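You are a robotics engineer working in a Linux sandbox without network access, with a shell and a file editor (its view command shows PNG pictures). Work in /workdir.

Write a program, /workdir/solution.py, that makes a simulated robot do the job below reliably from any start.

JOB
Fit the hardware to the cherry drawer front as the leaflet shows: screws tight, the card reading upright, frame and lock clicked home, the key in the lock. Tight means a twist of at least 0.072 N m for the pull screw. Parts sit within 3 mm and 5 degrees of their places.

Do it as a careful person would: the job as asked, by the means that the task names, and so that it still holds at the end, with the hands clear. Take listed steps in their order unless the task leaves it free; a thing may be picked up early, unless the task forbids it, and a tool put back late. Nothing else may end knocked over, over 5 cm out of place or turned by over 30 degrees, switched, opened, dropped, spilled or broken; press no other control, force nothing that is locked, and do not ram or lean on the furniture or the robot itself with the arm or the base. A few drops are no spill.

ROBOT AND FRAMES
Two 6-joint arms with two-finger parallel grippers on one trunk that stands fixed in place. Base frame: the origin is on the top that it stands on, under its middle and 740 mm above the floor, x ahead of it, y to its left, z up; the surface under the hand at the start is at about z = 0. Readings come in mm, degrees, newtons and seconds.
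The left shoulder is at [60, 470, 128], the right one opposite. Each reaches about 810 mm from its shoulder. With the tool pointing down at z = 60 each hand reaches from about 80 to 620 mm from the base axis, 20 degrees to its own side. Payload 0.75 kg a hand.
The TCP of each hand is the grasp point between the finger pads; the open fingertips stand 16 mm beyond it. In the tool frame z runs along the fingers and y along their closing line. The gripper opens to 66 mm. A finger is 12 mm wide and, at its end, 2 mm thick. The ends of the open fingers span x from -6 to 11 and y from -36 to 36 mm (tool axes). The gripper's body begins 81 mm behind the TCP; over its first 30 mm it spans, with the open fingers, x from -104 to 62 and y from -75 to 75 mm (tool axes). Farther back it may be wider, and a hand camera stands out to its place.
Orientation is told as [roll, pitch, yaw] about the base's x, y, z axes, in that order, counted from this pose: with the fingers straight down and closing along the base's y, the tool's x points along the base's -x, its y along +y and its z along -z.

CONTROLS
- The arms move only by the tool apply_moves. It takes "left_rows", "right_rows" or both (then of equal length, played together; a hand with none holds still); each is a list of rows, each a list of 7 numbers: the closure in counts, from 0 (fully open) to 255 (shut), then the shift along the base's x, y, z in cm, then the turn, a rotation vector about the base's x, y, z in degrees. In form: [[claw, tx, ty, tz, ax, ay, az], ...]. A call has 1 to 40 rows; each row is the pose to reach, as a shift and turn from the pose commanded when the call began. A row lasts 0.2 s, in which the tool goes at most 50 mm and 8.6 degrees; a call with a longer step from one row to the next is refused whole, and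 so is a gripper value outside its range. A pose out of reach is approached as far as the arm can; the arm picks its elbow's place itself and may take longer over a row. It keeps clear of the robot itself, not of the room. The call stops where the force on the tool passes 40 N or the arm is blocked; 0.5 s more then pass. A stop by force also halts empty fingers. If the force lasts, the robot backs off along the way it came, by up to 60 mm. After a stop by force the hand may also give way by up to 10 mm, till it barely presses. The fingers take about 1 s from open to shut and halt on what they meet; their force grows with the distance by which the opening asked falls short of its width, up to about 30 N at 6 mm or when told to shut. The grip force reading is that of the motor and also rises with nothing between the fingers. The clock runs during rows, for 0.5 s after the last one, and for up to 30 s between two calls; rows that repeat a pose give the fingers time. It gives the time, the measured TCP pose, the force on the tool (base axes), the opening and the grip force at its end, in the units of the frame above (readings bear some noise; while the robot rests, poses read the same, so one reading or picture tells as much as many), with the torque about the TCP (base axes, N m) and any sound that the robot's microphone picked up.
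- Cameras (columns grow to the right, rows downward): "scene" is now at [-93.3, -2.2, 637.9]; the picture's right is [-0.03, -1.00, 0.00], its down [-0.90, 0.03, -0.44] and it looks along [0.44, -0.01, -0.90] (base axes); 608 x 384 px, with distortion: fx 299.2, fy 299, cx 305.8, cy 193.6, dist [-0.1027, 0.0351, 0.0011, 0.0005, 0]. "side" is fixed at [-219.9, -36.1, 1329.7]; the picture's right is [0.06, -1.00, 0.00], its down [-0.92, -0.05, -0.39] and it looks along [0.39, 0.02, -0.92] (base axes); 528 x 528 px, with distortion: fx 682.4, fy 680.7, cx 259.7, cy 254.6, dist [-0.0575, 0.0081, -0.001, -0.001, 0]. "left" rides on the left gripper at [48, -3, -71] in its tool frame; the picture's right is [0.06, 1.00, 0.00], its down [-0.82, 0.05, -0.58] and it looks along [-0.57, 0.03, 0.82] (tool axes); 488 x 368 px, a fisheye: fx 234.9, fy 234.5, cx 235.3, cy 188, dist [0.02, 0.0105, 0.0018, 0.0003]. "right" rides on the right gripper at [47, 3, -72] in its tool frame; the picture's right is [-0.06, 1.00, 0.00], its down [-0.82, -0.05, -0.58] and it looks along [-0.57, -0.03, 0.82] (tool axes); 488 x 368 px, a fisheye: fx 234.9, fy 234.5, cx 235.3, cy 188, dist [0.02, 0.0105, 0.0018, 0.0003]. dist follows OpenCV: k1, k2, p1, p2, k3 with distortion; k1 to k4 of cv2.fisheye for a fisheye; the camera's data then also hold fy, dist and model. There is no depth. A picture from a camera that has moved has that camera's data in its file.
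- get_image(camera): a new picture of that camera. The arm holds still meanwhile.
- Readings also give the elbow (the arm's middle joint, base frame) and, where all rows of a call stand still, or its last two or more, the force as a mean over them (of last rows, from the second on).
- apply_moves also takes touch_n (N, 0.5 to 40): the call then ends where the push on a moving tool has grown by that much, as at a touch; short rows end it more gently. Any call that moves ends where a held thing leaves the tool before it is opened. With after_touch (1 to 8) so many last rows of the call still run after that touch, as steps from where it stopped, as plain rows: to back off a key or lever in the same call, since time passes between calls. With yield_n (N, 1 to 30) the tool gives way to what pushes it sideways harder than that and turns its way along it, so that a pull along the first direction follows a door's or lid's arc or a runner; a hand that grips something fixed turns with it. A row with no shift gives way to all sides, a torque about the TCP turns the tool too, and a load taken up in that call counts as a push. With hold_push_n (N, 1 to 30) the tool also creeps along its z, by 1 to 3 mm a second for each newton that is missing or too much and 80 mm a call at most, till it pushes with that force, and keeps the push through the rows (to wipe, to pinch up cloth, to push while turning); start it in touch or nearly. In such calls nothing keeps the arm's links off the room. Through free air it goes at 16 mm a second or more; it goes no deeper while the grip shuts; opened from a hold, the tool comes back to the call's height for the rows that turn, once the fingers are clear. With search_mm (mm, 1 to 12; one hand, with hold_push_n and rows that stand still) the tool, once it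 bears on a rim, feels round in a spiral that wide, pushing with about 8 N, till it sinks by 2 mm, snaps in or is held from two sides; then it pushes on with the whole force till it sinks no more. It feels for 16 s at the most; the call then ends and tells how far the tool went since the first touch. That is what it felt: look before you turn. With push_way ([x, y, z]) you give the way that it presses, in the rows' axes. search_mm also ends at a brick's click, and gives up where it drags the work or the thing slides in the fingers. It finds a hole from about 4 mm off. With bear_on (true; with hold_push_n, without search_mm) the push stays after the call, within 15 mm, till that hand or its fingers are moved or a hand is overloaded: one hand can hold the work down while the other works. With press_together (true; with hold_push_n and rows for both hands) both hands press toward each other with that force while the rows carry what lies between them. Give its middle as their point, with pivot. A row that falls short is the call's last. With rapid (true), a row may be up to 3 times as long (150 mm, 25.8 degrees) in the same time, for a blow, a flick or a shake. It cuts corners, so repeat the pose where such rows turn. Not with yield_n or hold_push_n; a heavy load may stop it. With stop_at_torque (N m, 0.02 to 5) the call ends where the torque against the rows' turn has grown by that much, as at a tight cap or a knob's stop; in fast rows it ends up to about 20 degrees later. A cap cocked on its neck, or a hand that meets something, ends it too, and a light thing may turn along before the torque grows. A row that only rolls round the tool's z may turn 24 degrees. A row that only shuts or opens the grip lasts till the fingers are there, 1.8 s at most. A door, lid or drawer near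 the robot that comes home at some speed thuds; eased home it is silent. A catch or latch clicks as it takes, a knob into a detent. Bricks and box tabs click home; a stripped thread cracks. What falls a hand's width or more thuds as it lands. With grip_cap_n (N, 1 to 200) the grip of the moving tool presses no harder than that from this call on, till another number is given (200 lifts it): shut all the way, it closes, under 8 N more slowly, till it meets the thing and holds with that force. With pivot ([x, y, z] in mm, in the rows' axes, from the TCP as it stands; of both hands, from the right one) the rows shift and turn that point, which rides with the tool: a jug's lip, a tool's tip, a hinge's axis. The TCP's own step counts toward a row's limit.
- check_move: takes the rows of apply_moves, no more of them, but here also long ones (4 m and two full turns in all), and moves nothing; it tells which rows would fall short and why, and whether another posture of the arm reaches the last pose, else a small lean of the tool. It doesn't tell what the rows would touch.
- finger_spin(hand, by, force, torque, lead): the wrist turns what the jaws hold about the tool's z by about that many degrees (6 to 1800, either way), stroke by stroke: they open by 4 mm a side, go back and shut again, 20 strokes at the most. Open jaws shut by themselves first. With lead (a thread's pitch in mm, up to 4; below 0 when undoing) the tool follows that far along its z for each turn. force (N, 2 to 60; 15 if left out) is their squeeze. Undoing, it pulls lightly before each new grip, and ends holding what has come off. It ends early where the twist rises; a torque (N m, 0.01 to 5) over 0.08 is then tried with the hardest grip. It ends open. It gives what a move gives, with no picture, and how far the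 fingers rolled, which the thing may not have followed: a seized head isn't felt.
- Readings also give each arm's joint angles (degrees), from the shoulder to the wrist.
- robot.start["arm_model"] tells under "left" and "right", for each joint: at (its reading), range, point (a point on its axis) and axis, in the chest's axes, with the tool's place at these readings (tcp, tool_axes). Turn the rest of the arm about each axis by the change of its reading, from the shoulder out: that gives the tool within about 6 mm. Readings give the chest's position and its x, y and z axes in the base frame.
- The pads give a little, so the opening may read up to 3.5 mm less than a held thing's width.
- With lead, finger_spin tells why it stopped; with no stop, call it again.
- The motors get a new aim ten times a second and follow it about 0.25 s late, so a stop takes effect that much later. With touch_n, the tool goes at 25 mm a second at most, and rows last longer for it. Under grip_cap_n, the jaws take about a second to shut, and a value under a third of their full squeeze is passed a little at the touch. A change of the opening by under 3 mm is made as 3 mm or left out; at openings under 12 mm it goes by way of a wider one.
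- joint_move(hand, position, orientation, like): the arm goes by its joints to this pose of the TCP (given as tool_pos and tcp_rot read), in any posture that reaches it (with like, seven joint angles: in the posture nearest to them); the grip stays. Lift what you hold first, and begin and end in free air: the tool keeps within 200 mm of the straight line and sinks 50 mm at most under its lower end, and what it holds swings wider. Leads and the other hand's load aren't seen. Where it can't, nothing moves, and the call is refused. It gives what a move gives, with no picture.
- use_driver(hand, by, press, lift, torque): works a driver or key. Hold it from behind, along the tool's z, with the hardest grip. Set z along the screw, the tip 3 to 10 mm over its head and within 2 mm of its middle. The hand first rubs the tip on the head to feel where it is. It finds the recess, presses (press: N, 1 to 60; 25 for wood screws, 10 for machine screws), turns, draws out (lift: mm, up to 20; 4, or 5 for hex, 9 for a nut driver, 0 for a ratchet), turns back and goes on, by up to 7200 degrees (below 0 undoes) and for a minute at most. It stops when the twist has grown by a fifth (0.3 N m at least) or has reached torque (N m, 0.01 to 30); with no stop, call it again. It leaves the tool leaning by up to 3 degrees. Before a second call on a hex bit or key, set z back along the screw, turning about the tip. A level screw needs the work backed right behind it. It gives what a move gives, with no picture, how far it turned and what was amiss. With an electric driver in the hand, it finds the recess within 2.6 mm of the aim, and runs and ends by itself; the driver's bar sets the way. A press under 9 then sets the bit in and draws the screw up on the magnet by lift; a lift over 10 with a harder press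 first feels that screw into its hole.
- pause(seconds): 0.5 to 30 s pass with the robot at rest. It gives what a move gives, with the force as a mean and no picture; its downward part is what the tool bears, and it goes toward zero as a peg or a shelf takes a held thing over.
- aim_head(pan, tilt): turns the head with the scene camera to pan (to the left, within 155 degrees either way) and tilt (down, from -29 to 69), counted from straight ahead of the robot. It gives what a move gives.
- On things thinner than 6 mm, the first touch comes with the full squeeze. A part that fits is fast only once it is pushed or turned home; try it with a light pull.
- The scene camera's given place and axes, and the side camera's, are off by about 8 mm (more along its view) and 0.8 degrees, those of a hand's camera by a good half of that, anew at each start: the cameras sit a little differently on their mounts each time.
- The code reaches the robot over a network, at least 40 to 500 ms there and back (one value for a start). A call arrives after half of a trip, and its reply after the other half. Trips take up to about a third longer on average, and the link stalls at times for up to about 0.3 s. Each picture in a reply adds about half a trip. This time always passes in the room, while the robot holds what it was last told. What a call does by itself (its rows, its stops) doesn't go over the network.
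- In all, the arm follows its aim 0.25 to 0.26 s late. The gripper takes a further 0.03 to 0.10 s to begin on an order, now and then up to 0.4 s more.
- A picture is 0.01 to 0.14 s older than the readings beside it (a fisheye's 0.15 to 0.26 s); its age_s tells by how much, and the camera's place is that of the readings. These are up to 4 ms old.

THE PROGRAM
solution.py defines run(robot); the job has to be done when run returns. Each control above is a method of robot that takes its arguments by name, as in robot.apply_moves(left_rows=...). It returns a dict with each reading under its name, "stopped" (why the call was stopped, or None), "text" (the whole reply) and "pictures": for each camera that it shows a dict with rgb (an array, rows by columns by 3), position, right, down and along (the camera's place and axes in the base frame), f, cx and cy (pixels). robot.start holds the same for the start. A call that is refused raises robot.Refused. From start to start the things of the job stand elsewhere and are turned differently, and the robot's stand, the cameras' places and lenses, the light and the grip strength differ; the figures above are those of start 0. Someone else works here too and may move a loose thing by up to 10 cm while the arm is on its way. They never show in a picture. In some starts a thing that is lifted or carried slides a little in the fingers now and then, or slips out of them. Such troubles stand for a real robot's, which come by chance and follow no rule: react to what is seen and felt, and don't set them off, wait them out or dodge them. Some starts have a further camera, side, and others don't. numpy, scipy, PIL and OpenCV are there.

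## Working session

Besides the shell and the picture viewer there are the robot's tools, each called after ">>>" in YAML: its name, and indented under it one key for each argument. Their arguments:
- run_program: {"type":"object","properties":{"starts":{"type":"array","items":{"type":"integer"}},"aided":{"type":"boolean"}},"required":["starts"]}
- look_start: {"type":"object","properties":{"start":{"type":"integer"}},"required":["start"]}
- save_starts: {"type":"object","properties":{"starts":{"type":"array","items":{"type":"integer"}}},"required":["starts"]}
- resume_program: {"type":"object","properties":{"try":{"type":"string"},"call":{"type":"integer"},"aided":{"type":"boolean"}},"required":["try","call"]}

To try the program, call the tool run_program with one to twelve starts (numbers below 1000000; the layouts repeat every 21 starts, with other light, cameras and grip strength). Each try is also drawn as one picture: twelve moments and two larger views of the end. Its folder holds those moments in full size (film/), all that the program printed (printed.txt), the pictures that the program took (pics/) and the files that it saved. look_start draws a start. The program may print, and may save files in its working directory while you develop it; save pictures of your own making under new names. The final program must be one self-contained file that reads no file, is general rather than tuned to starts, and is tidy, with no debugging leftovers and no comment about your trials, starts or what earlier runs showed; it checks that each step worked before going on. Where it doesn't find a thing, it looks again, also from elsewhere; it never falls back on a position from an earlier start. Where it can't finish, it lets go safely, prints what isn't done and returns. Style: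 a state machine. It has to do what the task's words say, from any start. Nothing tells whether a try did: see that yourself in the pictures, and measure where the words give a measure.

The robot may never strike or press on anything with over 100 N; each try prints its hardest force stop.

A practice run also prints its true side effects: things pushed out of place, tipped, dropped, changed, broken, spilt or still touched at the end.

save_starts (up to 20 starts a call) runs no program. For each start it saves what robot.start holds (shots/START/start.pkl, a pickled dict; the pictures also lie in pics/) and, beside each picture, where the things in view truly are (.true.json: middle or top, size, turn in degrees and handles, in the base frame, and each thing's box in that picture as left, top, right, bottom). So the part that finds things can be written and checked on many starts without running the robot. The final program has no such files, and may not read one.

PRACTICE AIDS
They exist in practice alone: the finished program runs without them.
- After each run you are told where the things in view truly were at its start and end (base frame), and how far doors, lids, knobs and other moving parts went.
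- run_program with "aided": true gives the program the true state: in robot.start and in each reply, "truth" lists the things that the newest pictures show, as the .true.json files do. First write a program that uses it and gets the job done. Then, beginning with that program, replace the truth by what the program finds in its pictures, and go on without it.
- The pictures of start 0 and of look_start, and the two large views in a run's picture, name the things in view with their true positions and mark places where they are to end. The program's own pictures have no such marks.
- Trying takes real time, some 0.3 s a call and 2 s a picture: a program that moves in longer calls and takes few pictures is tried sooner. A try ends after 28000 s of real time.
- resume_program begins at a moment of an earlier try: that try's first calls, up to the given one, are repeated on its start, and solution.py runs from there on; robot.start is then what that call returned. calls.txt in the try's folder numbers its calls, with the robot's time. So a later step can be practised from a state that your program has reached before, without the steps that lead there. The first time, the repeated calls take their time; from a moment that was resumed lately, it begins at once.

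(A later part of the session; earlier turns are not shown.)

```bash
cd /workdir && ls src dev && wc -l src/*.py && cat src/70_job.py
```

```text
dev:
base0.py
clear.py
ed.py
eye.py
fr.py
fr2.py
fr3.py
fr4.py
g1.py
g2.py
g3.py
g4.py
id.py
id10.py
id11.py
id12.py
id13.py
id14.py
id2.py
id3.py
id4.py
id5.py
id6.py
id7.py
id8.py
id9.py
kin.py
lay.py
lg.py
lib.py
lies.py
mock.py
mont.py
ms.py
nj.py
plot.py
show.py
slide.py
t1.py
t2.py
t3.py
t4.py
t5.py
t6.py
t7.py
vis0.py
wrap.py

src:
10_geom.py
20_camera.py
25_edges.py
30_survey.py
40_models.py
45_parts.py
50_arm.py
60_turn.py
70_job.py
   62 src/10_geom.py
   66 src/20_camera.py
  137 src/25_edges.py
   74 src/30_survey.py
   49 src/40_models.py
  140 src/45_parts.py
  285 src/50_arm.py
   49 src/60_turn.py
  638 src/70_job.py
 1500 total


# ---------------------------------------------------------------- the job

ROUGH = (20, 20, 12, 3, 3, 4)       # how far off a thing's pose may be at a hand's first look
NEAR = (4, 4, 3, .6, .6, 1)         # and after the hand has come closer
LEVEL = (20, 20, 4, .2, .2, 4)      # and where too little of it shows to tell its tilt
GRIPPER = np.array([[(-104, -75, -230), (66, 75, -50)],     # corners of the gripper's body in tool axes
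                    [(-16, -50, -50), (11, 50, TIP)]])      # and of its fingers
FINGERTIPS = box((-4.8, 4.8), (0,), (TIP,))
LEANS = sorted(box(spaced(4, 2), spaced(4, 2), (0,)), key=norm)     # how a camera may be tilted from its readings
CARRY = 66                          # things are carried with their lowest point this high
PATIENCE = 7                        # troubles that are put up with in one step


class Missing(Trouble):
    """A thing is not where it was last seen."""

    def __init__(self, name):
        super().__init__(f'the {name} is not where it was')
        self.name = name


class Job:
    """The state machine. Each state is a method that returns the name of the next one."""

    def __init__(self, robot):
        self.robot = robot
        self.left, self.right = Arm(robot, 'left'), Arm(robot, 'right')
        self.done = []          # steps of the leaflet that are done
        self.name = None        # the present step
        self.grasped = None     # pose of the held thing in tool axes as the fingers closed
        self.held = None        # and at the newest look; None for an empty hand
        self.loose = None       # pose of the present part if it is neither on its stand nor in the hand
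        self.troubles = []      # those of the present step, each with the state that it came up in
        self.slack = [SCREW_X, -SCREW_X]        # where screws stand that are not tight yet
        self.docked = None      # pose of the screwdriver in its stand

    @property
    def part(self):
        return PARTS[self.name]

    @property
    def arm(self):
        """The arm on the side where the present part is kept."""
        return self.left if self.name in PARTS and self.part.stand == 'board' else self.right

    @property
    def places(self):
        return self.arm.places

    @property
    def screw(self):
        return self.slack[-1]

    # ---- getting about

    def clearance(self, T):
        """The gap between the gripper's body at T and the two screwdrivers in their stand."""
        local = apply(inv(T) @ self.right.places['driver'], UPRIGHTS[:, :3])
        return min((norm(local - np.clip(local, *corners), axis=1) - UPRIGHTS[:, 3]).min() for corners in GRIPPER)

    def travel(self, arm, goal):
        """Take a hand to a pose, by a detour if the straight way leads near the screwdrivers."""
        start = arm.T
        need = min(25, self.clearance(start), self.clearance(goal)) - 2

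        def cost(stops):
            poses = [T for A, B in zip([start] + stops, stops) for T in arm.stretch(A, B, 60)]
            return (sum(norm(B[:3, 3] - A[:3, 3]) for A, B in zip([start] + stops, stops))
                    + 100 * max(need - min(map(self.clearance, poses)), 0)
                    + 20 * max(max(max(10 - arm.spare(T), 150 - arm.reach(T), 0) for T in poses[:-1]), 0))

        routes = [[goal]]
        if cost([goal]) > norm(goal[:3, 3] - start[:3, 3]) + 1:
            for x, y, z in box(spaced(140, 70), spaced(140, 70), (0,)).tolist() + [(0, 0, 170)]:
                routes += [[shift(x, y, z) @ start, goal], [shift(x, y, z) @ goal, goal]]
        arm.go(*min(routes, key=cost), step=45)

    def park(self, *arms):
        """Raise these hands and swing them aside, out of the head camera's view."""
        for arm in arms:
            side = np.sign(arm.shoulder[1])
            home = hand_down(240, 470 * side, 285, 0)
            if norm(arm.T[:3, 3] - home[:3, 3]) > 30:
                up = shift(y=80 * (arm is self.left and self.name == 'tightening'), z=max(110 - arm.T[2, 3], 0)) @ arm.T
                y = max(up[1, 3], 280) if arm is self.left else min(up[1, 3], -130)
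                arm.go(up, hand_down(min(up[0, 3], 250), y, 270, heading(arm.T)), home, step=48)

    # ---- looking

    def survey(self, *names):
        """Find these things with the head camera."""
        self.park(self.right, self.left)
        missing = list(names)
        for pan, tilt in ((0, 60), (-25, 55), (25, 55)):
            self.robot.aim_head(pan=pan, tilt=tilt)
            view = View(self.robot.get_image(camera='scene')['pictures']['scene'])
            maps = colour_maps(view, mat_tint(view))
            for name in list(missing):
                last = self.places.get(name)
                _, T = spot(view, maps, LOOKS[name], yaws=spaced(180, 5) if last is None else heading(last) + spaced(60, 5))
                x, y = T[:2, 3]
                score, T = spot(view, maps, LOOKS[name], (x - 220, x + 220, y - 220, y + 220), 2.5,
                                heading(T) + spaced(4, 1))
                if score > .4:
                    self.left.places[name] = self.right.places[name] = T
                    missing.remove(name)
            if not missing:
                return
        raise Trouble('could not find: ' + ', '.join(missing))

    def locate(self, arm, name, model, wide=False, view=None, spread=None):
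        """Measure a thing's pose with a hand's camera, starting from where it was last seen."""
        view, last, fits = view or arm.look(), arm.places[name], []
        if not wide:
            T = search([(view, model[::2])], last, spaced(9, 1.5), spaced(9, 1.5), blur=2)
            fits.append(fit([(view, model)], T, spread or NEAR))
        for lean in LEANS[:1] if spread is LEVEL else LEANS:
            if fits and max(match for _, match in fits) > .74:
                break
            T = turned(rotation(lean), view.T[:3, 3]) @ last
            T = search([(view, model[::2])], T, spaced(45, 3), spaced(45, 3), yaws=spaced(12, 2))
            fits.append(fit([(view, model)], T, spread or ROUGH, (10, 7, 5, 3, 2, 1.5)))
        T, match = max(fits, key=lambda found: found[1])
        if match < .55:
            raise Missing(name)
        fix = arm.level(T)
        view.T, arm.places[name] = fix @ view.T, fix @ T
        note('lean', rotvec(arm.lean))
        return arm.places[name]

    def target(self):
        """Where the present part belongs, in the base frame."""
        return self.places['front'] @ self.part.home

    def offset(self, T):
        """The shift and turn of the present part, standing at T, from its place."""
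        off = inv(self.target()) @ T
        return np.r_[off[:3, 3], rotvec(off[:3, :3])]

    def gripping(self):
        """Whether the fingers stand as wide as the thing that they should hold."""
        return -3.6 < self.arm.width - (self.part.width if self.name in PARTS else DRIVER_WIDTH) < 2

    def feel(self):
        """Measure how the part sits in the hand, where it may have slid down. Returns the picture, with it left out."""
        arm, part, view = self.arm, self.part, self.arm.look()
        if not self.gripping():
            raise Trouble(f'the {self.name} has slipped out of the fingers')
        pairs = [(view, part.shank)]
        T = arm.T @ self.grasped @ shift(z=(inv(self.grasped) @ self.held)[2, 3])
        spread, pads = (.4, 1.5, 3, *part.swivel), apply(inv(self.grasped), (0, 0, TIP - 5))
        found, match = max((fit(pairs, T @ shift(z=z), spread, pivot=pads) for z in (0, -4, -8)),
                           key=lambda found: found[1] - .015 * norm(found[0][:3, 3] - T[:3, 3]))
        T = found if match > .5 else arm.T @ self.held
        view.hide(T, part.body, 2)
        self.held = inv(arm.T) @ T
        arm.point = apply(self.held, (0, 0, part.body[:, 2].min()))
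        note('held', (inv(self.grasped) @ self.held)[:3, 3], rotvec((inv(self.grasped) @ self.held)[:3, :3]), match)
        return view

    def sight(self, wide=False):
        """Look at the held part and the front. Returns the part's shift and turn from its place."""
        view = self.feel()
        self.locate(self.arm, 'front', front_edges(self.done), wide, view)
        if self.part.hole is not None:
            T, match = fit([(view, self.part.hole)], self.target(), (.6, .6, .01, .01, .01, .01), (3, 2, 1.5))
            self.places['front'] = T @ inv(self.part.home)
        note('   off', self.offset(self.arm.T @ self.held))
        return self.offset(self.arm.T @ self.held)

    def inspect(self):
        """Look at the part where it lies on the front. Returns its shift and turn from its place."""
        part, view = self.part, self.arm.look()
        clear = view.hidden.copy()
        view.hide(self.target(), part.body, 6)
        self.locate(self.arm, 'front', front_edges(self.done), view=view)
        view.hidden = clear
        starts = self.target(), search([(view, part.edges)], self.target(), spaced(8, 1), spaced(8, 1), blur=1.5)
        T, match = max((fit([(view, part.edges)], T, (2, 2, 2, .4, .4, 2)) for T in starts), key=lambda found: found[1])
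        note('   lies', self.offset(T), match)
        if match < .45:
            raise Trouble(f'the {self.name} is not at its place')
        self.loose = T
        return self.offset(T)

    def feel_driver(self):
        """Measure how the screwdriver sits in the hand. Returns the picture, with it left out."""
        arm, view = self.right, self.right.picture()
        if not self.gripping():
            raise Trouble('the screwdriver has slipped out of the fingers')
        pairs, pads = [(view, DRIVER_FACE)], apply(inv(self.held), (0, 0, 0))
        T = search(pairs, arm.T @ self.held, spaced(5, 1), spaced(5, 1), blur=2)
        T, match = fit(pairs, T, (2, 2, .3, 1, 1, 2), (8, 5, 3, 2, 1.5), pads)
        self.held = inv(arm.T) @ T
        arm.point = self.held[:3, 3]
        note('driver', arm.point)
        for body in DRIVER_BODIES:
            view.hide(T, body, 1)
        return arm.look(view)

    def watch(self, azimuth=None):
        """A picture of the bit from between the left fingers, with its pose counted from the front."""
        arm = self.left
        if azimuth is not None:
            goal = arm.places['front'] @ planar(self.screw, PULL_ROW, azimuth - 90) @ grasp(-87, 46, 0, 28)
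            arm.go(*([shift(y=70, z=70) @ goal, goal] if norm(arm.miss(goal)) > 250 else [goal]))
        view = arm.look()
        front = self.locate(arm, 'front', front_edges(self.done), azimuth is not None, view)
        view.T = inv(front) @ view.T
        return view

    def gauge(self, *views):
        """Find the bit in such pictures, and from that where the front lies for the right arm.
        Two pictures settle it; a single one only trims it. Returns the bit's tip in the front's frame."""
        driver = self.right.T @ self.held
        T = inv(self.places['front']) @ driver
        toward = [(inv(T) @ view.T)[:2, 3] for view in views]
        pairs = [(view, moved(planar(0, 0, math.degrees(math.atan2(-y, -x))), DRIVER_BIT))
                 for view, (x, y) in zip(views, toward)]
        if len(views) > 1:
            T = search(pairs, T, spaced(8, 1), spaced(8, 1), spaced(8, 2), blur=1.2)
        T, match = fit(pairs, T, (3, 3, 3, 1.5, 1.5, .01) if len(views) > 1 else (.3, .3, .3, .3, .3, .01), (3, 2, 1.5))
        if match < .5:
            raise Trouble('the left camera does not show the bit')
        self.places['front'] = self.right.level(driver @ inv(T)) @ driver @ inv(T)
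        note('bit', T[:3, 3], np.degrees(T[:2, 2]))
        return T[:3, 3]

    # ---- states

    def prepare(self):
        self.park(self.right, self.left)
        for arm in (self.left, self.right):
            arm.calibrate()
        return 'turn_front'

    def turn_front(self):
        """Swing the front round on the mat till both arms reach the places that they serve."""
        self.left.places, self.right.places = {}, {}
        self.survey(*LOOKS)
        surveyed, fronts = dict(self.places), {}
        for arm, yaw in ((self.left, 0), (self.right, 180)):
            x, y = PUSH_POINTS[arm.side]
            arm.claw = 0
            arm.go(hand_down(240, np.sign(y) * 230, 240, yaw),
                   arm.vantage(apply(surveyed['front'], (x * .8, y * .3, TOP)), yaw, 140), step=48)
            fronts[arm] = self.locate(arm, 'front', front_edges(), wide=True)
            arm.claw = 255
            beside = hand_down(*apply(fronts[arm], (x, y + np.sign(y) * 16, 7 + TIP)), yaw)
            arm.go(shift(z=45) @ beside)
            arm.settle(shift(z=45) @ beside, 2, 2)
            arm.go(beside, step=20)
        middle = np.mean([T[:3, 3] for T in fronts.values()], 0)
        correction = shift(*(middle - surveyed['front'][:3, 3])[:2])
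        surveyed = {name: correction @ T for name, T in surveyed.items()}
        states = plan_turn(surveyed, self.left, self.right)
        aims = {}
        for arm, front in fronts.items():
            x, y = PUSH_POINTS[arm.side]
            path = [hand_down(*p + (front[:3, 3] - middle)[:2], arm.T[2, 3], heading(arm.T))
                    for p in on_front(states, (x, y - np.sign(y) * 4))]
            aims[arm] = arm.aims([blend(A, B, f) for A, B in zip([arm.T] + path, path) for f in (.5, 1)])
        if play(aims):
            raise Trouble('the front did not slide')
        for arm in fronts:
            arm.places = dict(surveyed, front=planar(*states[-1]))
        backs = {arm: 12 * np.sign(PUSH_POINTS[arm.side][1]) * self.places['front'][:3, 1] for arm in fronts}
        play({arm: arm.aims([shift(*back[:2], z) @ arm.T for z in (0, 5, 20, 45, 70, 85)]) for arm, back in backs.items()})
        self.park(self.right)
        return 'choose'

    def choose(self):
        """Go on with the leaflet's next step."""
        self.loose, self.troubles = None, []
        for self.name in STEPS:
            if self.name not in self.done:
                other = self.right if self.arm is self.left else self.left
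                if abs(other.T[1, 3]) < 300:
                    self.park(other)
                return 'take' if self.name in PARTS else 'fetch_driver'
        return 'finish'

    def pick_grasp(self, T):
        """The best of the part's grasps, if it stands at T, for the screwdrivers and the arm's joints."""
< truncated lines 357-383 >
...t.edges)], self.loose, span, span, yaws=spaced(6, 3), blur=1.5)
        T, match = max((fit([(view, part.edges)], T, LYING) for T in starts), key=lambda found: found[1])
        if match < .55:
            raise Trouble(f'the {self.name} is not where it lay')
        self.loose = T
        return T

    def seek(self):
        """Look round the place where the part was lost."""
        arm, part, lost = self.arm, self.part, self.loose
        arm.claw = 0
        for x, y, turn in ((0, 0, 45), (0, 0, 180), (110, 0, 180), (-110, 0, 180), (0, 110, 180), (0, -110, 180)):
            middle = planar(*lost[:2, 3] + (x, y), heading(lost), -part.body[:, 2].min())
            self.travel(arm, arm.vantage((*middle[:2, 3], 0), heading(arm.T), 130))
            view = arm.look()
            for name in set(self.done) & set(PARTS):
                view.hide(self.places['front'] @ PARTS[name].home, PARTS[name].body)
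            T, match = hunt(view, part.edges, middle, spaced(min(turn, part.period / 2), 5))
            note('hunt', T[:3, 3], heading(T), np.degrees(T[:2, 2]), match)
            if match > .6:
                self.loose = T
                return 'take'
        raise Trouble(f'the {self.name} is nowhere to be seen')

    def take(self):
        """Pick the part up."""
        arm, part, G = self.arm, self.part, None
        arm.point, arm.sounds = np.zeros(3), ''
        arm.aim_claw(part.width + (18 if self.loose is None else 10))
        T = self.places[part.stand] @ part.rest if self.loose is None else self.loose
        for _ in range(2):
            last, (spin, G) = G, self.pick_grasp(T)
            if G is not last:
                self.travel(arm, shift(z=80) @ T @ spin @ G)
                T, turn = self.find_part(wide=True), spin
        if self.loose is not None:
            # The open fingertips must stay clear of what it lies on.
            tips = apply(G, FINGERTIPS)[:, 2].min()
            G = shift(z=max(.2 + 7 * abs((T @ turn)[2, 1]) - tips, 0)) @ G
        for height in (40, 14):
            arm.go(T @ turn @ shift(z=height) @ G, step=25)
            T = self.find_part()
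        arm.settle(T @ turn @ shift(z=4) @ G, 1, 1.5)
        arm.settle(T @ turn @ G, .8, .5, 7)
        T = self.find_part() @ turn
        note('grasp', (inv(T @ G) @ arm.T)[:3, 3])
        self.grasped = inv(arm.T) @ T
        self.grasped[1, 3] -= apply(self.grasped, G[:3, 3])[1]
        arm.grip(0, grip_cap_n=CARD_GRIP if self.name == 'card' else 200)
        note('width', arm.width)
        if not self.gripping():
            raise Trouble(f'the fingers missed the {self.name}')
        self.held = self.grasped
        for rise in (6, 12):
            arm.nudge((0, 0, rise))
        self.feel()
        arm.go(shift(z=CARRY - apply(arm.T, arm.point)[2]) @ arm.T)
        self.feel()
        return 'carry'

    def over_home(self, height):
        """The hand's pose that has the held part this high over its place."""
        return self.target() @ shift(z=height) @ inv(self.held)

    def carry(self):
        self.travel(self.arm, self.over_home(CARRY - TOP + self.part.entry))
        self.sight(wide=True)
        self.arm.go(self.over_home(self.part.entry + 14), step=25)
        self.sight()
        return 'lay' if self.part.entry < 3 else 'insert'

    def align(self, height, within=.3):
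        """Bring the held part this high over its place, looking after every correction."""
        arm = self.arm
        for _ in range(8):
            arm.settle(self.over_home(height), .8 * within, .8, 3, lean=2)
            off = self.sight()
            tip = (inv(self.target()) @ arm.T @ [*arm.point, 1])[:2]
            if abs(off[5]) > self.part.turn or norm(off[3:5]) > 1.5:
                arm.go(self.over_home(height + 4), step=12)
                self.sight()
            elif abs(tip).max() < within and abs(off[2] - height) < 1.2:
                return

    def lowest(self):
        """How high the part is over its place when the fingertips come down to the rim of its opening."""
        tips = apply(inv(self.held), FINGERTIPS)
        return self.part.body[:, 2].min() + self.part.entry - tips[:, 2].min()

    def lay(self):
        """Set a flat part down on its recess."""
        arm, rim = self.arm, max(self.part.entry, self.lowest())
        for _ in range(3):
            self.align(rim + 2)
            arm.nudge(arm.miss(self.over_home(rim - 2)))
            if abs(self.sight()[:2]).max() < .5:
                break
            arm.nudge((0, 0, 4))
            self.sight()
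        return 'let_go'

    def insert(self):
        """Feed a part into its hole, as far as it goes freely."""
        arm, part = self.arm, self.part
        for _ in range(5):
            self.align(part.entry + 2)
            last, height, floor = np.inf, part.entry + 2, max(self.lowest() + .5, -1)
            while floor + 1.7 < height < last - 1:
                arm.nudge(arm.miss(self.over_home(max(height - 4.5, floor))))
                last, height = height, self.sight()[2]
            if height < part.entry - 3.5:
                return 'let_go'
            # It stands on the rim, which tells how far it is from the camera.
            ray = part.shank[:, :3].mean(0) - apply(inv(self.held), arm.eye[:3, 3])
            self.grasped = self.held = self.held @ shift(*ray * np.clip(part.entry - height, -2, 2) / ray[2])
            arm.nudge((0, 0, 5))
            self.sight()
        raise Trouble(f'the {self.name} does not go into its hole')

    def let_go(self):
        arm = self.arm
        arm.grip(self.part.width + 8, grip_cap_n=200)
        self.loose, self.held, arm.point = arm.T @ self.held, None, np.zeros(3)
        arm.nudge((0, 0, 10))
        arm.go(shift(z=20) @ arm.T)
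        return 'check'

    def check(self):
        """See how the part lies, and have it pressed or taken up again if need be."""
        arm, part, off = self.arm, self.part, self.inspect()
        if norm(off[:2]) > part.slack or off[2] > 4.5 or abs(off[5]) > 3 * part.turn:
            raise Trouble(f'the {self.name} lies beside its place')
        if self.name in SNAP_SPAN and 'snap' not in arm.sounds and (off[2] > .9 or not self.troubles):
            return 'press'
        self.done.append(self.name)
        arm.go(shift(z=CARRY + TIP - arm.T[2, 3]) @ arm.T)
        return 'choose'

    def press(self):
        """Press the part down with the fingertips till it snaps home."""
        arm = self.arm
        arm.aim_claw(SNAP_SPAN[self.name])
        arm.point = np.array([0, 0, TIP])
        top = self.part.body[:, 2].max() + self.offset(self.loose)[2]
        arm.go(self.target() @ grasp(0, top + 10))
        top = self.part.body[:, 2].max() + self.inspect()[2]
        arm.settle(self.target() @ grasp(0, top + 2), .4)
        for force in (1, 6, 11, 16):
            arm.push(arm.miss(self.target() @ grasp(0, top - 2)), force)
            if 'snap' in arm.sounds:
                break
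        arm.push((0, 0, 3), 0)
        arm.go(shift(z=30) @ arm.T)
        if 'snap' not in arm.sounds:
            raise Trouble(f'the {self.name} was not heard to snap home')
        return 'check'

    def fetch_driver(self):
        """Take the electric screwdriver from behind and draw it out of its stand."""
        arm, stand, cap = self.right, self.places['driver'], moved(DRIVER_REST, DRIVER_CAP)
        arm.claw, arm.point = 0, np.zeros(3)
        self.park(arm)
        arm.go(arm.vantage(apply(stand, (10, 0, 226)), heading(stand) + 90, 65), step=48)
        view = arm.look()
        stand = self.locate(arm, 'driver', STANDS['driver'], True, view, (20, 20, 12, 1, 1, 4))
        x, y = (inv(stand) @ search([(view, cap)], stand, spaced(24, 1), spaced(24, 1), blur=1.2))[:2, 3]
        self.places['driver'] = stand @ turned(rotation(np.degrees((-y, x, 0)) / 156), (0, 0, 70))
        model = np.vstack([STANDS['driver'], cap])
        T = self.locate(arm, 'driver', model, view=view, spread=ROUGH) @ DRIVER_REST
        for height in (85, 40):
            arm.settle(shift(z=height) @ T @ DRIVER_GRASP, 1.5, 2)
            view = arm.look()
            T = self.locate(arm, 'driver', model, view=view) @ DRIVER_REST
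            T = search([(view, DRIVER_CAP)], T, spaced(4, 1), spaced(4, 1), yaws=spaced(14, 2), blur=1.5)
            T, match = fit([(view, DRIVER_CAP)], T, (3, 3, 1, .1, .1, 2))
            if match < .6:
                raise Trouble('the screwdriver is not in its stand')
        arm.settle(T @ DRIVER_GRASP, 1, 2)
        arm.grip(0, grip_cap_n=200)
        if not self.gripping():
            raise Trouble('the fingers missed the screwdriver')
        self.held, self.docked, arm.load = inv(arm.T) @ T, DRIVER_REST, DRIVER_WEIGHT
        stand = self.locate(arm, 'driver', STANDS['driver'], view=self.feel_driver(), spread=LEVEL)
        self.docked = inv(stand) @ arm.T @ self.held
        note('docked', self.docked[:3, 3], np.degrees(self.docked[:2, 2]))
        arm.go(shift(z=84) @ arm.T, step=20)
        return 'aim_bit'

    def bit_at(self, height):
        """The right hand's pose that has the bit's tip over the next screw, this high above the table."""
        return self.places['front'] @ shift(self.screw, PULL_ROW, height) @ inv(self.held)

    def aim_bit(self):
        """Bring the bit just over the screw's head, watched by the left hand's camera."""
        arm = self.right
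        self.left.claw, self.left.point = 0, np.zeros(3)
        arm.go(self.bit_at(82), step=18)
        self.locate(arm, 'front', front_edges(self.done), True, self.feel_driver())
        arm.go(self.bit_at(50), step=20)
        self.feel_driver()
        self.gauge(self.watch(28), self.watch(-28))
        arm.go(self.bit_at(42), step=12)
        for _ in range(5):
            arm.settle(self.bit_at(SEATED + 5.5), .3, 1, 4, lean=3)
            if norm(self.gauge(self.watch())[:2] - (self.screw, PULL_ROW)) < .55:
                break
        return 'drive'

    def drive(self):
        """Press the bit into the screw; the driver runs by itself till its clutch clicks."""
        arm, seat = self.right, self.bit_at(SEATED)
        arm.sounds = ''
        for above in (1.5, -1):
            arm.nudge(arm.miss(shift(z=above) @ seat))
        sunk = []
        while 'click' not in arm.sounds and (len(sunk) < 3 or sunk[-3] + .4 < sunk[-1] < 9):
            arm.push((*arm.miss(seat)[:2], -1.5), 5)
            sunk.append(arm.miss(seat)[2])
        height = self.gauge(self.watch())[2]
        note('sunk', np.array(sunk), arm.sounds)
        arm.push((0, 0, 2), 0)
        arm.nudge((0, 0, 10))
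        arm.go(self.bit_at(76), step=15)
        if 'click' not in arm.sounds or abs(height - DRIVEN) > 2.5:
            raise Trouble('the screw did not run in')
        self.slack.pop()
        return 'aim_bit' if self.slack else 'return_driver'

    def return_driver(self):
        """Put the screwdriver back into its stand."""
        arm = self.right

        def docked(height):
            return self.places['driver'] @ shift(z=height) @ self.docked @ inv(self.held)

        self.park(self.left)
        self.feel_driver()
        arm.go(shift(z=15) @ arm.T, docked(92))
        self.locate(arm, 'driver', STANDS['driver'], True, self.feel_driver(), LEVEL)
        for height in (76, 70, 55):
            arm.settle(docked(height), .8, 1.5, 4, lean=1.5)
            self.locate(arm, 'driver', STANDS['driver'], view=self.feel_driver(), spread=LEVEL)
            note('dock', arm.miss(docked(height)))
        arm.go(docked(2), step=15)
        arm.settle(docked(0), 1.5, 1, 2, lean=3)
        note('dock', arm.miss(docked(0)))
        arm.grip(66)
        self.held, arm.load, arm.point = None, 0, np.zeros(3)
        arm.go(shift(z=110) @ arm.T, step=25)
        self.done.append(self.name)
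        return 'choose'

    def withdraw(self):
        """Lift the working hand clear. If it has lost what it held, note where, and open it."""
        arm, before = self.arm, self.arm.T
        if self.held is None:
            arm.grip(min(arm.width + 10, 66), grip_cap_n=200)
        top = 256 if self.held is not None else 274
        arm.rise(top - arm.T[2, 3] if self.name == 'tightening' else min(30, 130 - arm.T[2, 3]))
        if self.held is not None and not self.gripping():
            self.loose, self.held, arm.load = before @ self.held, None, 0
            arm.grip(66, grip_cap_n=200)

    def recover(self):
        """After a trouble: get clear, then take the step up again from a fresh look."""
        state, trouble = self.troubles[-1]
        if len(self.troubles) > PATIENCE:
            return 'give_up'
        if self.name is None:
            for arm in (self.left, self.right):
                arm.rise(120 - arm.T[2, 3])
            return 'prepare' if state == 'prepare' else 'turn_front'
        if self.name in SNAP_SPAN and self.held is not None and 'snap' in self.arm.sounds:
            return 'let_go'
        self.withdraw()
        if isinstance(trouble, Missing) and (trouble.name != 'driver' or self.held is None):
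            self.survey(trouble.name)
        if self.name in self.done:
            return 'choose'
        if self.name == 'tightening':
            self.park(self.left)
            if self.held is None:
                return 'fetch_driver' if self.slack else 'choose'
            return 'aim_bit' if self.slack else 'return_driver'
        if self.held is not None:
            return 'carry'
        if self.loose is None:
            return 'take'
        near = norm(self.offset(self.loose)[:3]) < 12 and norm(self.arm.T[:2, 3] - self.loose[:2, 3]) < 60
        return 'check' if near and state not in ('check', 'seek', 'take') else 'seek'

    def give_up(self):
        """Put down what the hand holds."""
        arm = self.arm
        if self.held is not None and self.name == 'tightening':
            self.withdraw()
            self.return_driver()
        elif self.held is not None:
            low = shift(z=-apply(arm.T, arm.point)[2]) @ arm.T
            play({arm: arm.aims(arm.stretch(arm.T, low, 10))}, touch_n=15)
            self.held = None
        self.withdraw()
        return 'finish'

    def finish(self):
        """Take the hands away."""
        self.park(self.right, self.left)
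        return 'end'

    def run(self, state='prepare'):
        while state != 'end':
            try:
                state = self.step(state)
            except (Trouble, self.robot.Refused) as trouble:
                print(f'Trouble in {state}: {trouble}')
                self.troubles.append((state, trouble))
                state = {'give_up': 'finish', 'finish': 'end'}.get(state, 'recover')
        left = [name for name in STEPS if name not in self.done]
        print('Not done: ' + ', '.join(left) if left else 'All the hardware is fitted.')

    def step(self, state):
        return getattr(self, state)()


def run(robot):
    Job(robot).run()
```

```bash
cd /workdir && cat dev/wrap.py && cat src/45_parts.py
```

```text
# ================= dev wrapper (never in the final program)
import pickle,glob,os,traceback,time
np.set_printoptions(precision=2,suppress=True,linewidth=160)
class Spy:
    def __init__(s,r): s.r=r; s.start=r.start; s.Refused=r.Refused; s.n=0; s.t=r.start.get('time_s',0); s.truth={}; s.log=open('log.txt','w'); s.rep=open('replies.pkl','wb'); s.last=[]
    def __getattr__(s,k):
        f=getattr(s.r,k)
        def g(**kw):
            o=f(**kw); s.n+=1; s.t=o.get('time_s',s.t)
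            s.last=o.get('truth') or []
            pickle.dump((s.n,k,kw,{a:b for a,b in o.items() if a not in('pictures','text')}),s.rep); s.rep.flush()
            for t in o.get('truth') or []:
                if isinstance(t,dict): s.truth[t['name']]=t
            extra=[l for l in o.get('text','').split('\n') if not l.startswith(('time_s','left_','right_','chest','head pan','left joints','right joints','taken','truth'))]
            hs=[h for h in('left','right') if h+'_rows' in kw or kw.get('hand')==h]
            s.log.write(f"{s.n} {s.t} {k} {[(a,b) for a,b in kw.items() if 'rows' not in a]} "+' '.join(f"{h[0]} {o.get(h+'_tool_pos')} {o.get(h+'_tcp_rot')} F{o.get(h+'_contact_force')} w{o.get(h+'_grip_width')} g{o.get(h+'_grasp_force')}" for h in hs)+f" {o.get('stopped') or ''} {extra if extra else ''}\n"); s.log.flush()
            return o
        return g
SPY=None; NF=[0]
_print=print
def print(*a):
    t=' '.join(str(x) for x in a); SPY.log.write('> '+t+'\n'); SPY.log.flush()
    if t[:1].isupper(): _print(f'{SPY.n}',t[:100])
def note(*a): print(*a)
_fit=fit
def fit(pairs,T,spread,*a,**k):
    T2,m=_fit(pairs,T,spread,*a,**k); f=sys._getframe(1); who=(f.f_back if f.f_code.co_name=='<genexpr>' else f).f_code.co_name
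    if who=='hunt' and hasattr(pairs[0][0],'_n'): return T2,m
    NF[0]+=1; v,M=pairs[-1]
    SPY.log.write(f"   fit{NF[0]} {who} match {m:.2f} d {(inv(T)@T2)[:3,3]} {rotvec((inv(T)@T2)[:3,:3])} at {T2[:3,3]} yaw {heading(T2):.2f} tilt {np.degrees(T2[:2,2])}\n")
    for v,M in pairs:
        if not hasattr(v,'_n'): v._n=NF[0]*10+[id(p[0]) for p in pairs].index(id(v)); cv2.imwrite(f'view{v._n}.png',v.image[...,:3].astype(np.uint8))
    pickle.dump((who,[(dict(v.__dict__,image=v._n,hidden=cv2.imencode('.png',v.hidden)[1]),M.astype(np.float32)) for v,M in pairs],T,spread,T2,m),open(f'fit{NF[0]:03d}.pkl','wb'))
    return T2,m
import sys
def _state(j):
    return {k:({a:b for a,b in v.__dict__.items() if a!='robot'} if isinstance(v,Arm) else v) for k,v in j.__dict__.items() if k not in('robot','troubles')}
_step=Job.step
def _st(j,state):
    SPY.log.write(f'=== {state} {getattr(j,"name",None)} after call {SPY.n} t={SPY.t}\n'); pickle.dump((state,SPY.t,SPY.n,_state(j)),open(f'state_{SPY.n:04d}.pkl','wb'))
    if state in STOP or f'{state}:{getattr(j,"name",0)}' in STOP: return 'end'
    try: return _step(j,state)
    except Trouble as e:
        nm=(j.name or 'front').split()[-1].replace('tightening','screwdriver')
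        note('truth',j.arm.T[:3,3].round(),[(t['name'],t['centre'],t.get('yaw'),t.get('tilt')) for t in SPY.truth.values() if 'yaw' in t and t['name'].endswith(nm)])
        raise
Job.step=_st
def run(robot):
    try: _run(robot)
    except Exception as e: SPY.log.write('EXC '+traceback.format_exc()); _print('EXC',repr(e)[:200]); SPY.log.close()
def _run(robot):
    global SPY
    SPY=Spy(robot); t=robot.start.get('time_s',0); t0=time.time()
    if RESUME and t>0:
        state,_,n,d=pickle.loads(RESUME); SPY.n=n
        j=Job.__new__(Job); j.robot=SPY
        for k,v in d.items():
            if k in('left','right'):
                a=Arm.__new__(Arm); a.point=np.zeros(3); a.load=0.; a.__dict__.update(v); a.robot=SPY; v=a
            setattr(j,k,v)
        j.__dict__.setdefault('loose',None); j.__dict__.setdefault('troubles',[])
        if (FIRST or state) in('take','choose','fetch_driver','check','press'): j.held=None
        for a in(j.left,j.right): a.read(SPY.pause(seconds=.5))
        exec(PATCH)
        j.run(FIRST or state)
    else:
        j=Job(SPY); exec(PATCH); j.run()
    SPY.log.write('real %.0f s\n'%(time.time()-t0)); SPY.log.close()


def grasp(x, z, yaw=0, lean=0):
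    """A hand pose with the fingertips at (x, 0, z), leaning toward its camera's side."""
    return planar(x, 0, yaw, z) @ pose(rotation((0, -lean, 0)) @ DOWN) @ shift(z=-TIP)


def sides(profile, colour):
    """The outline of a round upright thing as seen from -x; the profile lists (r0, z0, r1, z1, points)."""
    return np.vstack([line(*((0, s * r0, z0), (0, s * r1, z1))[::-s], count, colour)
                      for r0, z0, r1, z1, count in profile for s in (-1, 1)])


def strip(x0, x1, half, z, colour, side=BOTH):
    """The two long edges of a level strip."""
    return np.vstack([line(*((x0, s * half, z), (x1, s * half, z))[::-s], 10, colour, side) for s in (-1, 1)])


def drum(*rings):
    """Corners of a round body with these (radius, height) rings."""
    return np.vstack([circle(0, 0, z, r, 10, ANY)[:, :3] for r, z in rings])


@dataclass
class Part:
    """A piece of hardware. Its frame lies in the middle of the face that it rests on when fitted."""
    stand: str                  # what it is kept on
    rest: np.ndarray            # its pose there
    home: np.ndarray            # its pose on the front
    entry: float                # how far it goes into its hole or recess
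    width: float                # between the fingers
    grasps: list                # hand poses, each with what it costs
    body: np.ndarray            # corners of its hull
    edges: np.ndarray           # what shows of it from above
    turn: float = .4            # how far it may be turned as it enters
    shank: np.ndarray = None    # what shows of it in the hand, if that differs
    hole: np.ndarray = None     # the opening in another part that it goes into, in its own frame
    swivel: tuple = (.7, .7, 2)     # how far it may turn in the fingers
    period: int = 180           # the least turn that leaves it the same
    slack: float = 2.5          # how far from its place it may seem to lie

    def __post_init__(self):
        self.shank = self.edges if self.shank is None else self.shank


def screw(side):
    return Part('screws', shift(0, 20 * side, 21), planar(SCREW_X * side, PULL_ROW, 90 + 90 * side, FOOT - 13), 13, 8.8,
                [(grasp(0, 11 + lean / 12, 0, lean), lean / 2) for lean in (10, 20, 30)],
                drum((2.5, 0), (4.4, 18), (4.4, 22)),
                np.vstack([circle(0, 0, 21.2, 4.4, 14, ANY, BOTH, (-100, 100)),
                           circle(0, 0, 18, 4.4, 10, ANY, BOTH, (110, 250)), circle(0, 0, 22, 2.7, 14, ANY)]), 180,
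                np.vstack([sides([(2.5, 1, 2.5, 10, 10)], STEEL), circle(0, 0, .3, 2.25, 10, BLUE, BOTH, (115, 245)),
                           circle(0, 0, 22, 2.65, 16, DARK)]),
                circle(0, 0, 13, 3.2, 28, DARK), (4, 4, .01), 15)


SLOT = rectangle(0, 0, 0, 7.5, 2.5, (6, 3), DARK)
PARTS = {
    'plate': Part('board', shift(0, -26, 24), shift(0, PULL_ROW, TOP - 1.4), 1.4, 28, [(grasp(-16, 0), 0)],
                  box((-75, 75), (-14, 14), (0, 3)),
                  np.vstack([rectangle(0, 0, 3, 149.7, 27.8, (30, 8), ANY, INSIDE)]
                            + [circle(s * SCREW_X, 0, 3, 5.5, 14, ANY) for s in (-1, 1)]), slack=1),
    'pull': Part('board', shift(0, 90, 16), shift(0, PULL_ROW, FOOT - 4), 6, 11, [(grasp(-8, 17), 0)],
                 box((-70, 70), (-9, 9), (-6, 36)),
                 np.vstack([circle(-SCREW_X, 0, 4, 3.35, 14, DARK), line((-69.7, 8.5, 4), (-69.7, -8.5, 4), 8, BRASS),
                            line((41.3, -2.5, 30), (41.3, 2.5, 30), 6, BRASS), strip(-69, -46, 8.75, 4, BRASS, INSIDE),
                            strip(-32, -18, 5.05, 30.5, BRASS), strip(12, 34, 4.75, 30.5, BRASS)]),
                 swivel=(.7, 1, 2)),
    'near screw': screw(-1),
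    'far screw': screw(1),
    'card': Part('card', shift(z=30), shift(0, CARD_ROW, TOP - 2.5), 2.5, 38,
                 [(grasp(x, abs(lean) / 14 - .9, yaw, lean), max(-lean, 1.5 * lean) / 2 + abs(x) / 4)
                  for x in (-24, -12, 0, 12, 24) for yaw in (0, 180) for lean in (-30, -20, -10, 0, 10, 20)],
                 box((-38, 38), (-19, 19), (0, 2)),
                 np.vstack([line((-38, -19, 2), (38, -19, 2), 20, BRIGHT, INSIDE),
                            line((38, 8.4, 2), (-38, 8.4, 2), 20, PALE),
                            line((38, -19, 2), (38, 8, 2), 10, BRIGHT, INSIDE),
                            line((-38, 8, 2), (-38, -19, 2), 10, BRIGHT, INSIDE)]), .3, period=360),
    'frame': Part('board', shift(0, 35, 16), shift(0, CARD_ROW, TOP), 7, 48, [(grasp(0, .8), 0)],
                  box((-52, 52), (-24, 24), (-7, 6)),
                  np.vstack([rectangle(0, 0, 5.4, 102.7, 47.4, (22, 12), ANY, INSIDE),
                             rectangle(0, 0, 5.4, 72, 32.4, (14, 8), ANY, OUTSIDE)])),
    'ring': Part('board', shift(0, -85, 24), shift(LOCK_X, CARD_ROW, TOP - 1.4), 1.4, 30, [(grasp(0, 1.2), 0)],
                 drum((15.5, 0), (15.5, 4)),
                 np.vstack([circle(0, 0, 4, 15.1, 36, BRASS, INSIDE), circle(0, 0, 1.3, 15.1, 36, BRASS, OUTSIDE),
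                            circle(0, 0, 4, 9.75, 24, NOT_BRASS, OUTSIDE), circle(0, 0, 1.3, 9.75, 24, NOT_BRASS, INSIDE)]),
                 180, period=15, slack=1.5),
    'lock': Part('board', shift(-60, -85, 22), shift(LOCK_X, CARD_ROW, TOP + 2.6), 18, 24, [(grasp(0, -4), 0)],
                 drum((10, -18), (12.5, 0), (12.5, 6)),
                 np.vstack([circle(0, 0, 4.6, 12, 20, ANY, INSIDE), moved(shift(z=6), SLOT)]), 1.5),
    'key': Part('board', shift(60, -85, 3), shift(LOCK_X, CARD_ROW, TOP + 8.6 - 18), 18, 6, [(grasp(0, 25, 0, 20), 0)],
                np.vstack([box((-3.5, 3.5), (-1, 1), (0,)), box((-11, 11), (-3, 3), (30, 44))]),
                np.vstack([rectangle(0, 0, 43.2, 17.8, 5.9, (10, 5), DARK, INSIDE),
                           rectangle(0, 0, 24, 17.8, 5.9, (10, 5), DARK, OUTSIDE)]), 1.5,
                np.vstack([moved(shift(-3.5), sides([(.7, 3, .7, 14, 8)], BRASS)),
                           line((-3.5, .5, 1.8), (-3.5, -.5, 1.8), 5, BRASS)]), moved(shift(z=18), SLOT)),
}
STEPS = ['plate', 'pull', 'near screw', 'far screw', 'tightening', 'card', 'frame', 'ring', 'lock', 'key']
CARD_GRIP = 6       # newtons; a harder grip buckles it
SNAP_SPAN = {'frame': 38, 'lock': 9}        # opening of the fingers that press these parts home


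def quartered(*parts):
    return np.vstack([moved(planar(0, 0, yaw), part) for yaw in (0, 90, 180, 270) for part in parts])


# The electric screwdriver's frame lies in the tip of its bit.
DRIVER_REST, DRIVER_GRASP = shift(z=6), pose(rotation((0, 0, 90)) @ DOWN, (0, 0, 164))
DRIVER_WIDTH, DRIVER_WEIGHT = 42, 3.4
DRIVER_CAP = quartered(line((1.25, -1.25, 220), (5.25, -1.25, 220), 3, PALE),
                       line((5.25, -1.25, 220), (5.25, 1.25, 220), 2, PALE),
                       line((5.25, 1.25, 220), (1.25, 1.25, 220), 3, PALE),
                       line((20.75, -16, 216.6), (20.75, 16, 216.6), 10, RED, INSIDE))
DRIVER_FACE = np.vstack([line(*((s * 20, -19.6, z), (s * 20, -19.6, z + 58))[::s], 14, RED)
                         for s in (-1, 1) for z in (94, 152)]
                        + [line((x, -18.4, 88), (x + 7, -18.4, 88), 5, RED) for x in (-12, 5)])
DRIVER_BIT = sides([(1.2, 1.5, 3.1, 8, 6), (3.25, 10, 3.25, 45, 20), (3.25, 45, 3.25, 84, 10),
                    (7.5, 87.5, 14.5, 94.5, 8)], ANY)
DRIVER_BODIES = box((-21, 21), (-21, 21), (86, 220)), box((-5, 5), (-32, 0), (96, 108))
SEATED, DRIVEN = FOOT + 6.3, FOOT + 1.2     # heights of the bit in a standing screw and in a tight one

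# Balls (x, y, z, radius) that hold the two screwdrivers, in their stand's frame.
UPRIGHTS = np.array([(0, 0, z, 26) for z in range(100, 225, 20)] + [(84, 0, z, 16) for z in range(110, 195, 20)])


def block_edges(x, w, h, z, counts):
    """A wooden block's outline: its top's far edges and its foot's near ones."""
    return np.vstack([rectangle(x, 0, z, w, h, counts, WARM, INSIDE), rectangle(x, 0, 0, w, h, counts, WARM, OUTSIDE)])


STANDS = {'board': rectangle(0, 0, 16, 190, 240, (26, 32), (.4, 0, -.6, 0), INSIDE),
          'screws': block_edges(0, 50, 80, 30, (14, 18)),
          'card': block_edges(0, 80, 60, 22, (14, 12)),
          'driver': block_edges(42, 190, 70, 70, (30, 12))}


def stand_edges(stand, gone=()):
    """A stand's outline and those of the parts that are still on it."""
    return np.vstack([STANDS[stand]] + [moved(part.rest, part.edges) for name, part in PARTS.items()
                                        if part.stand == stand and name not in (*gone, 'key')])
```

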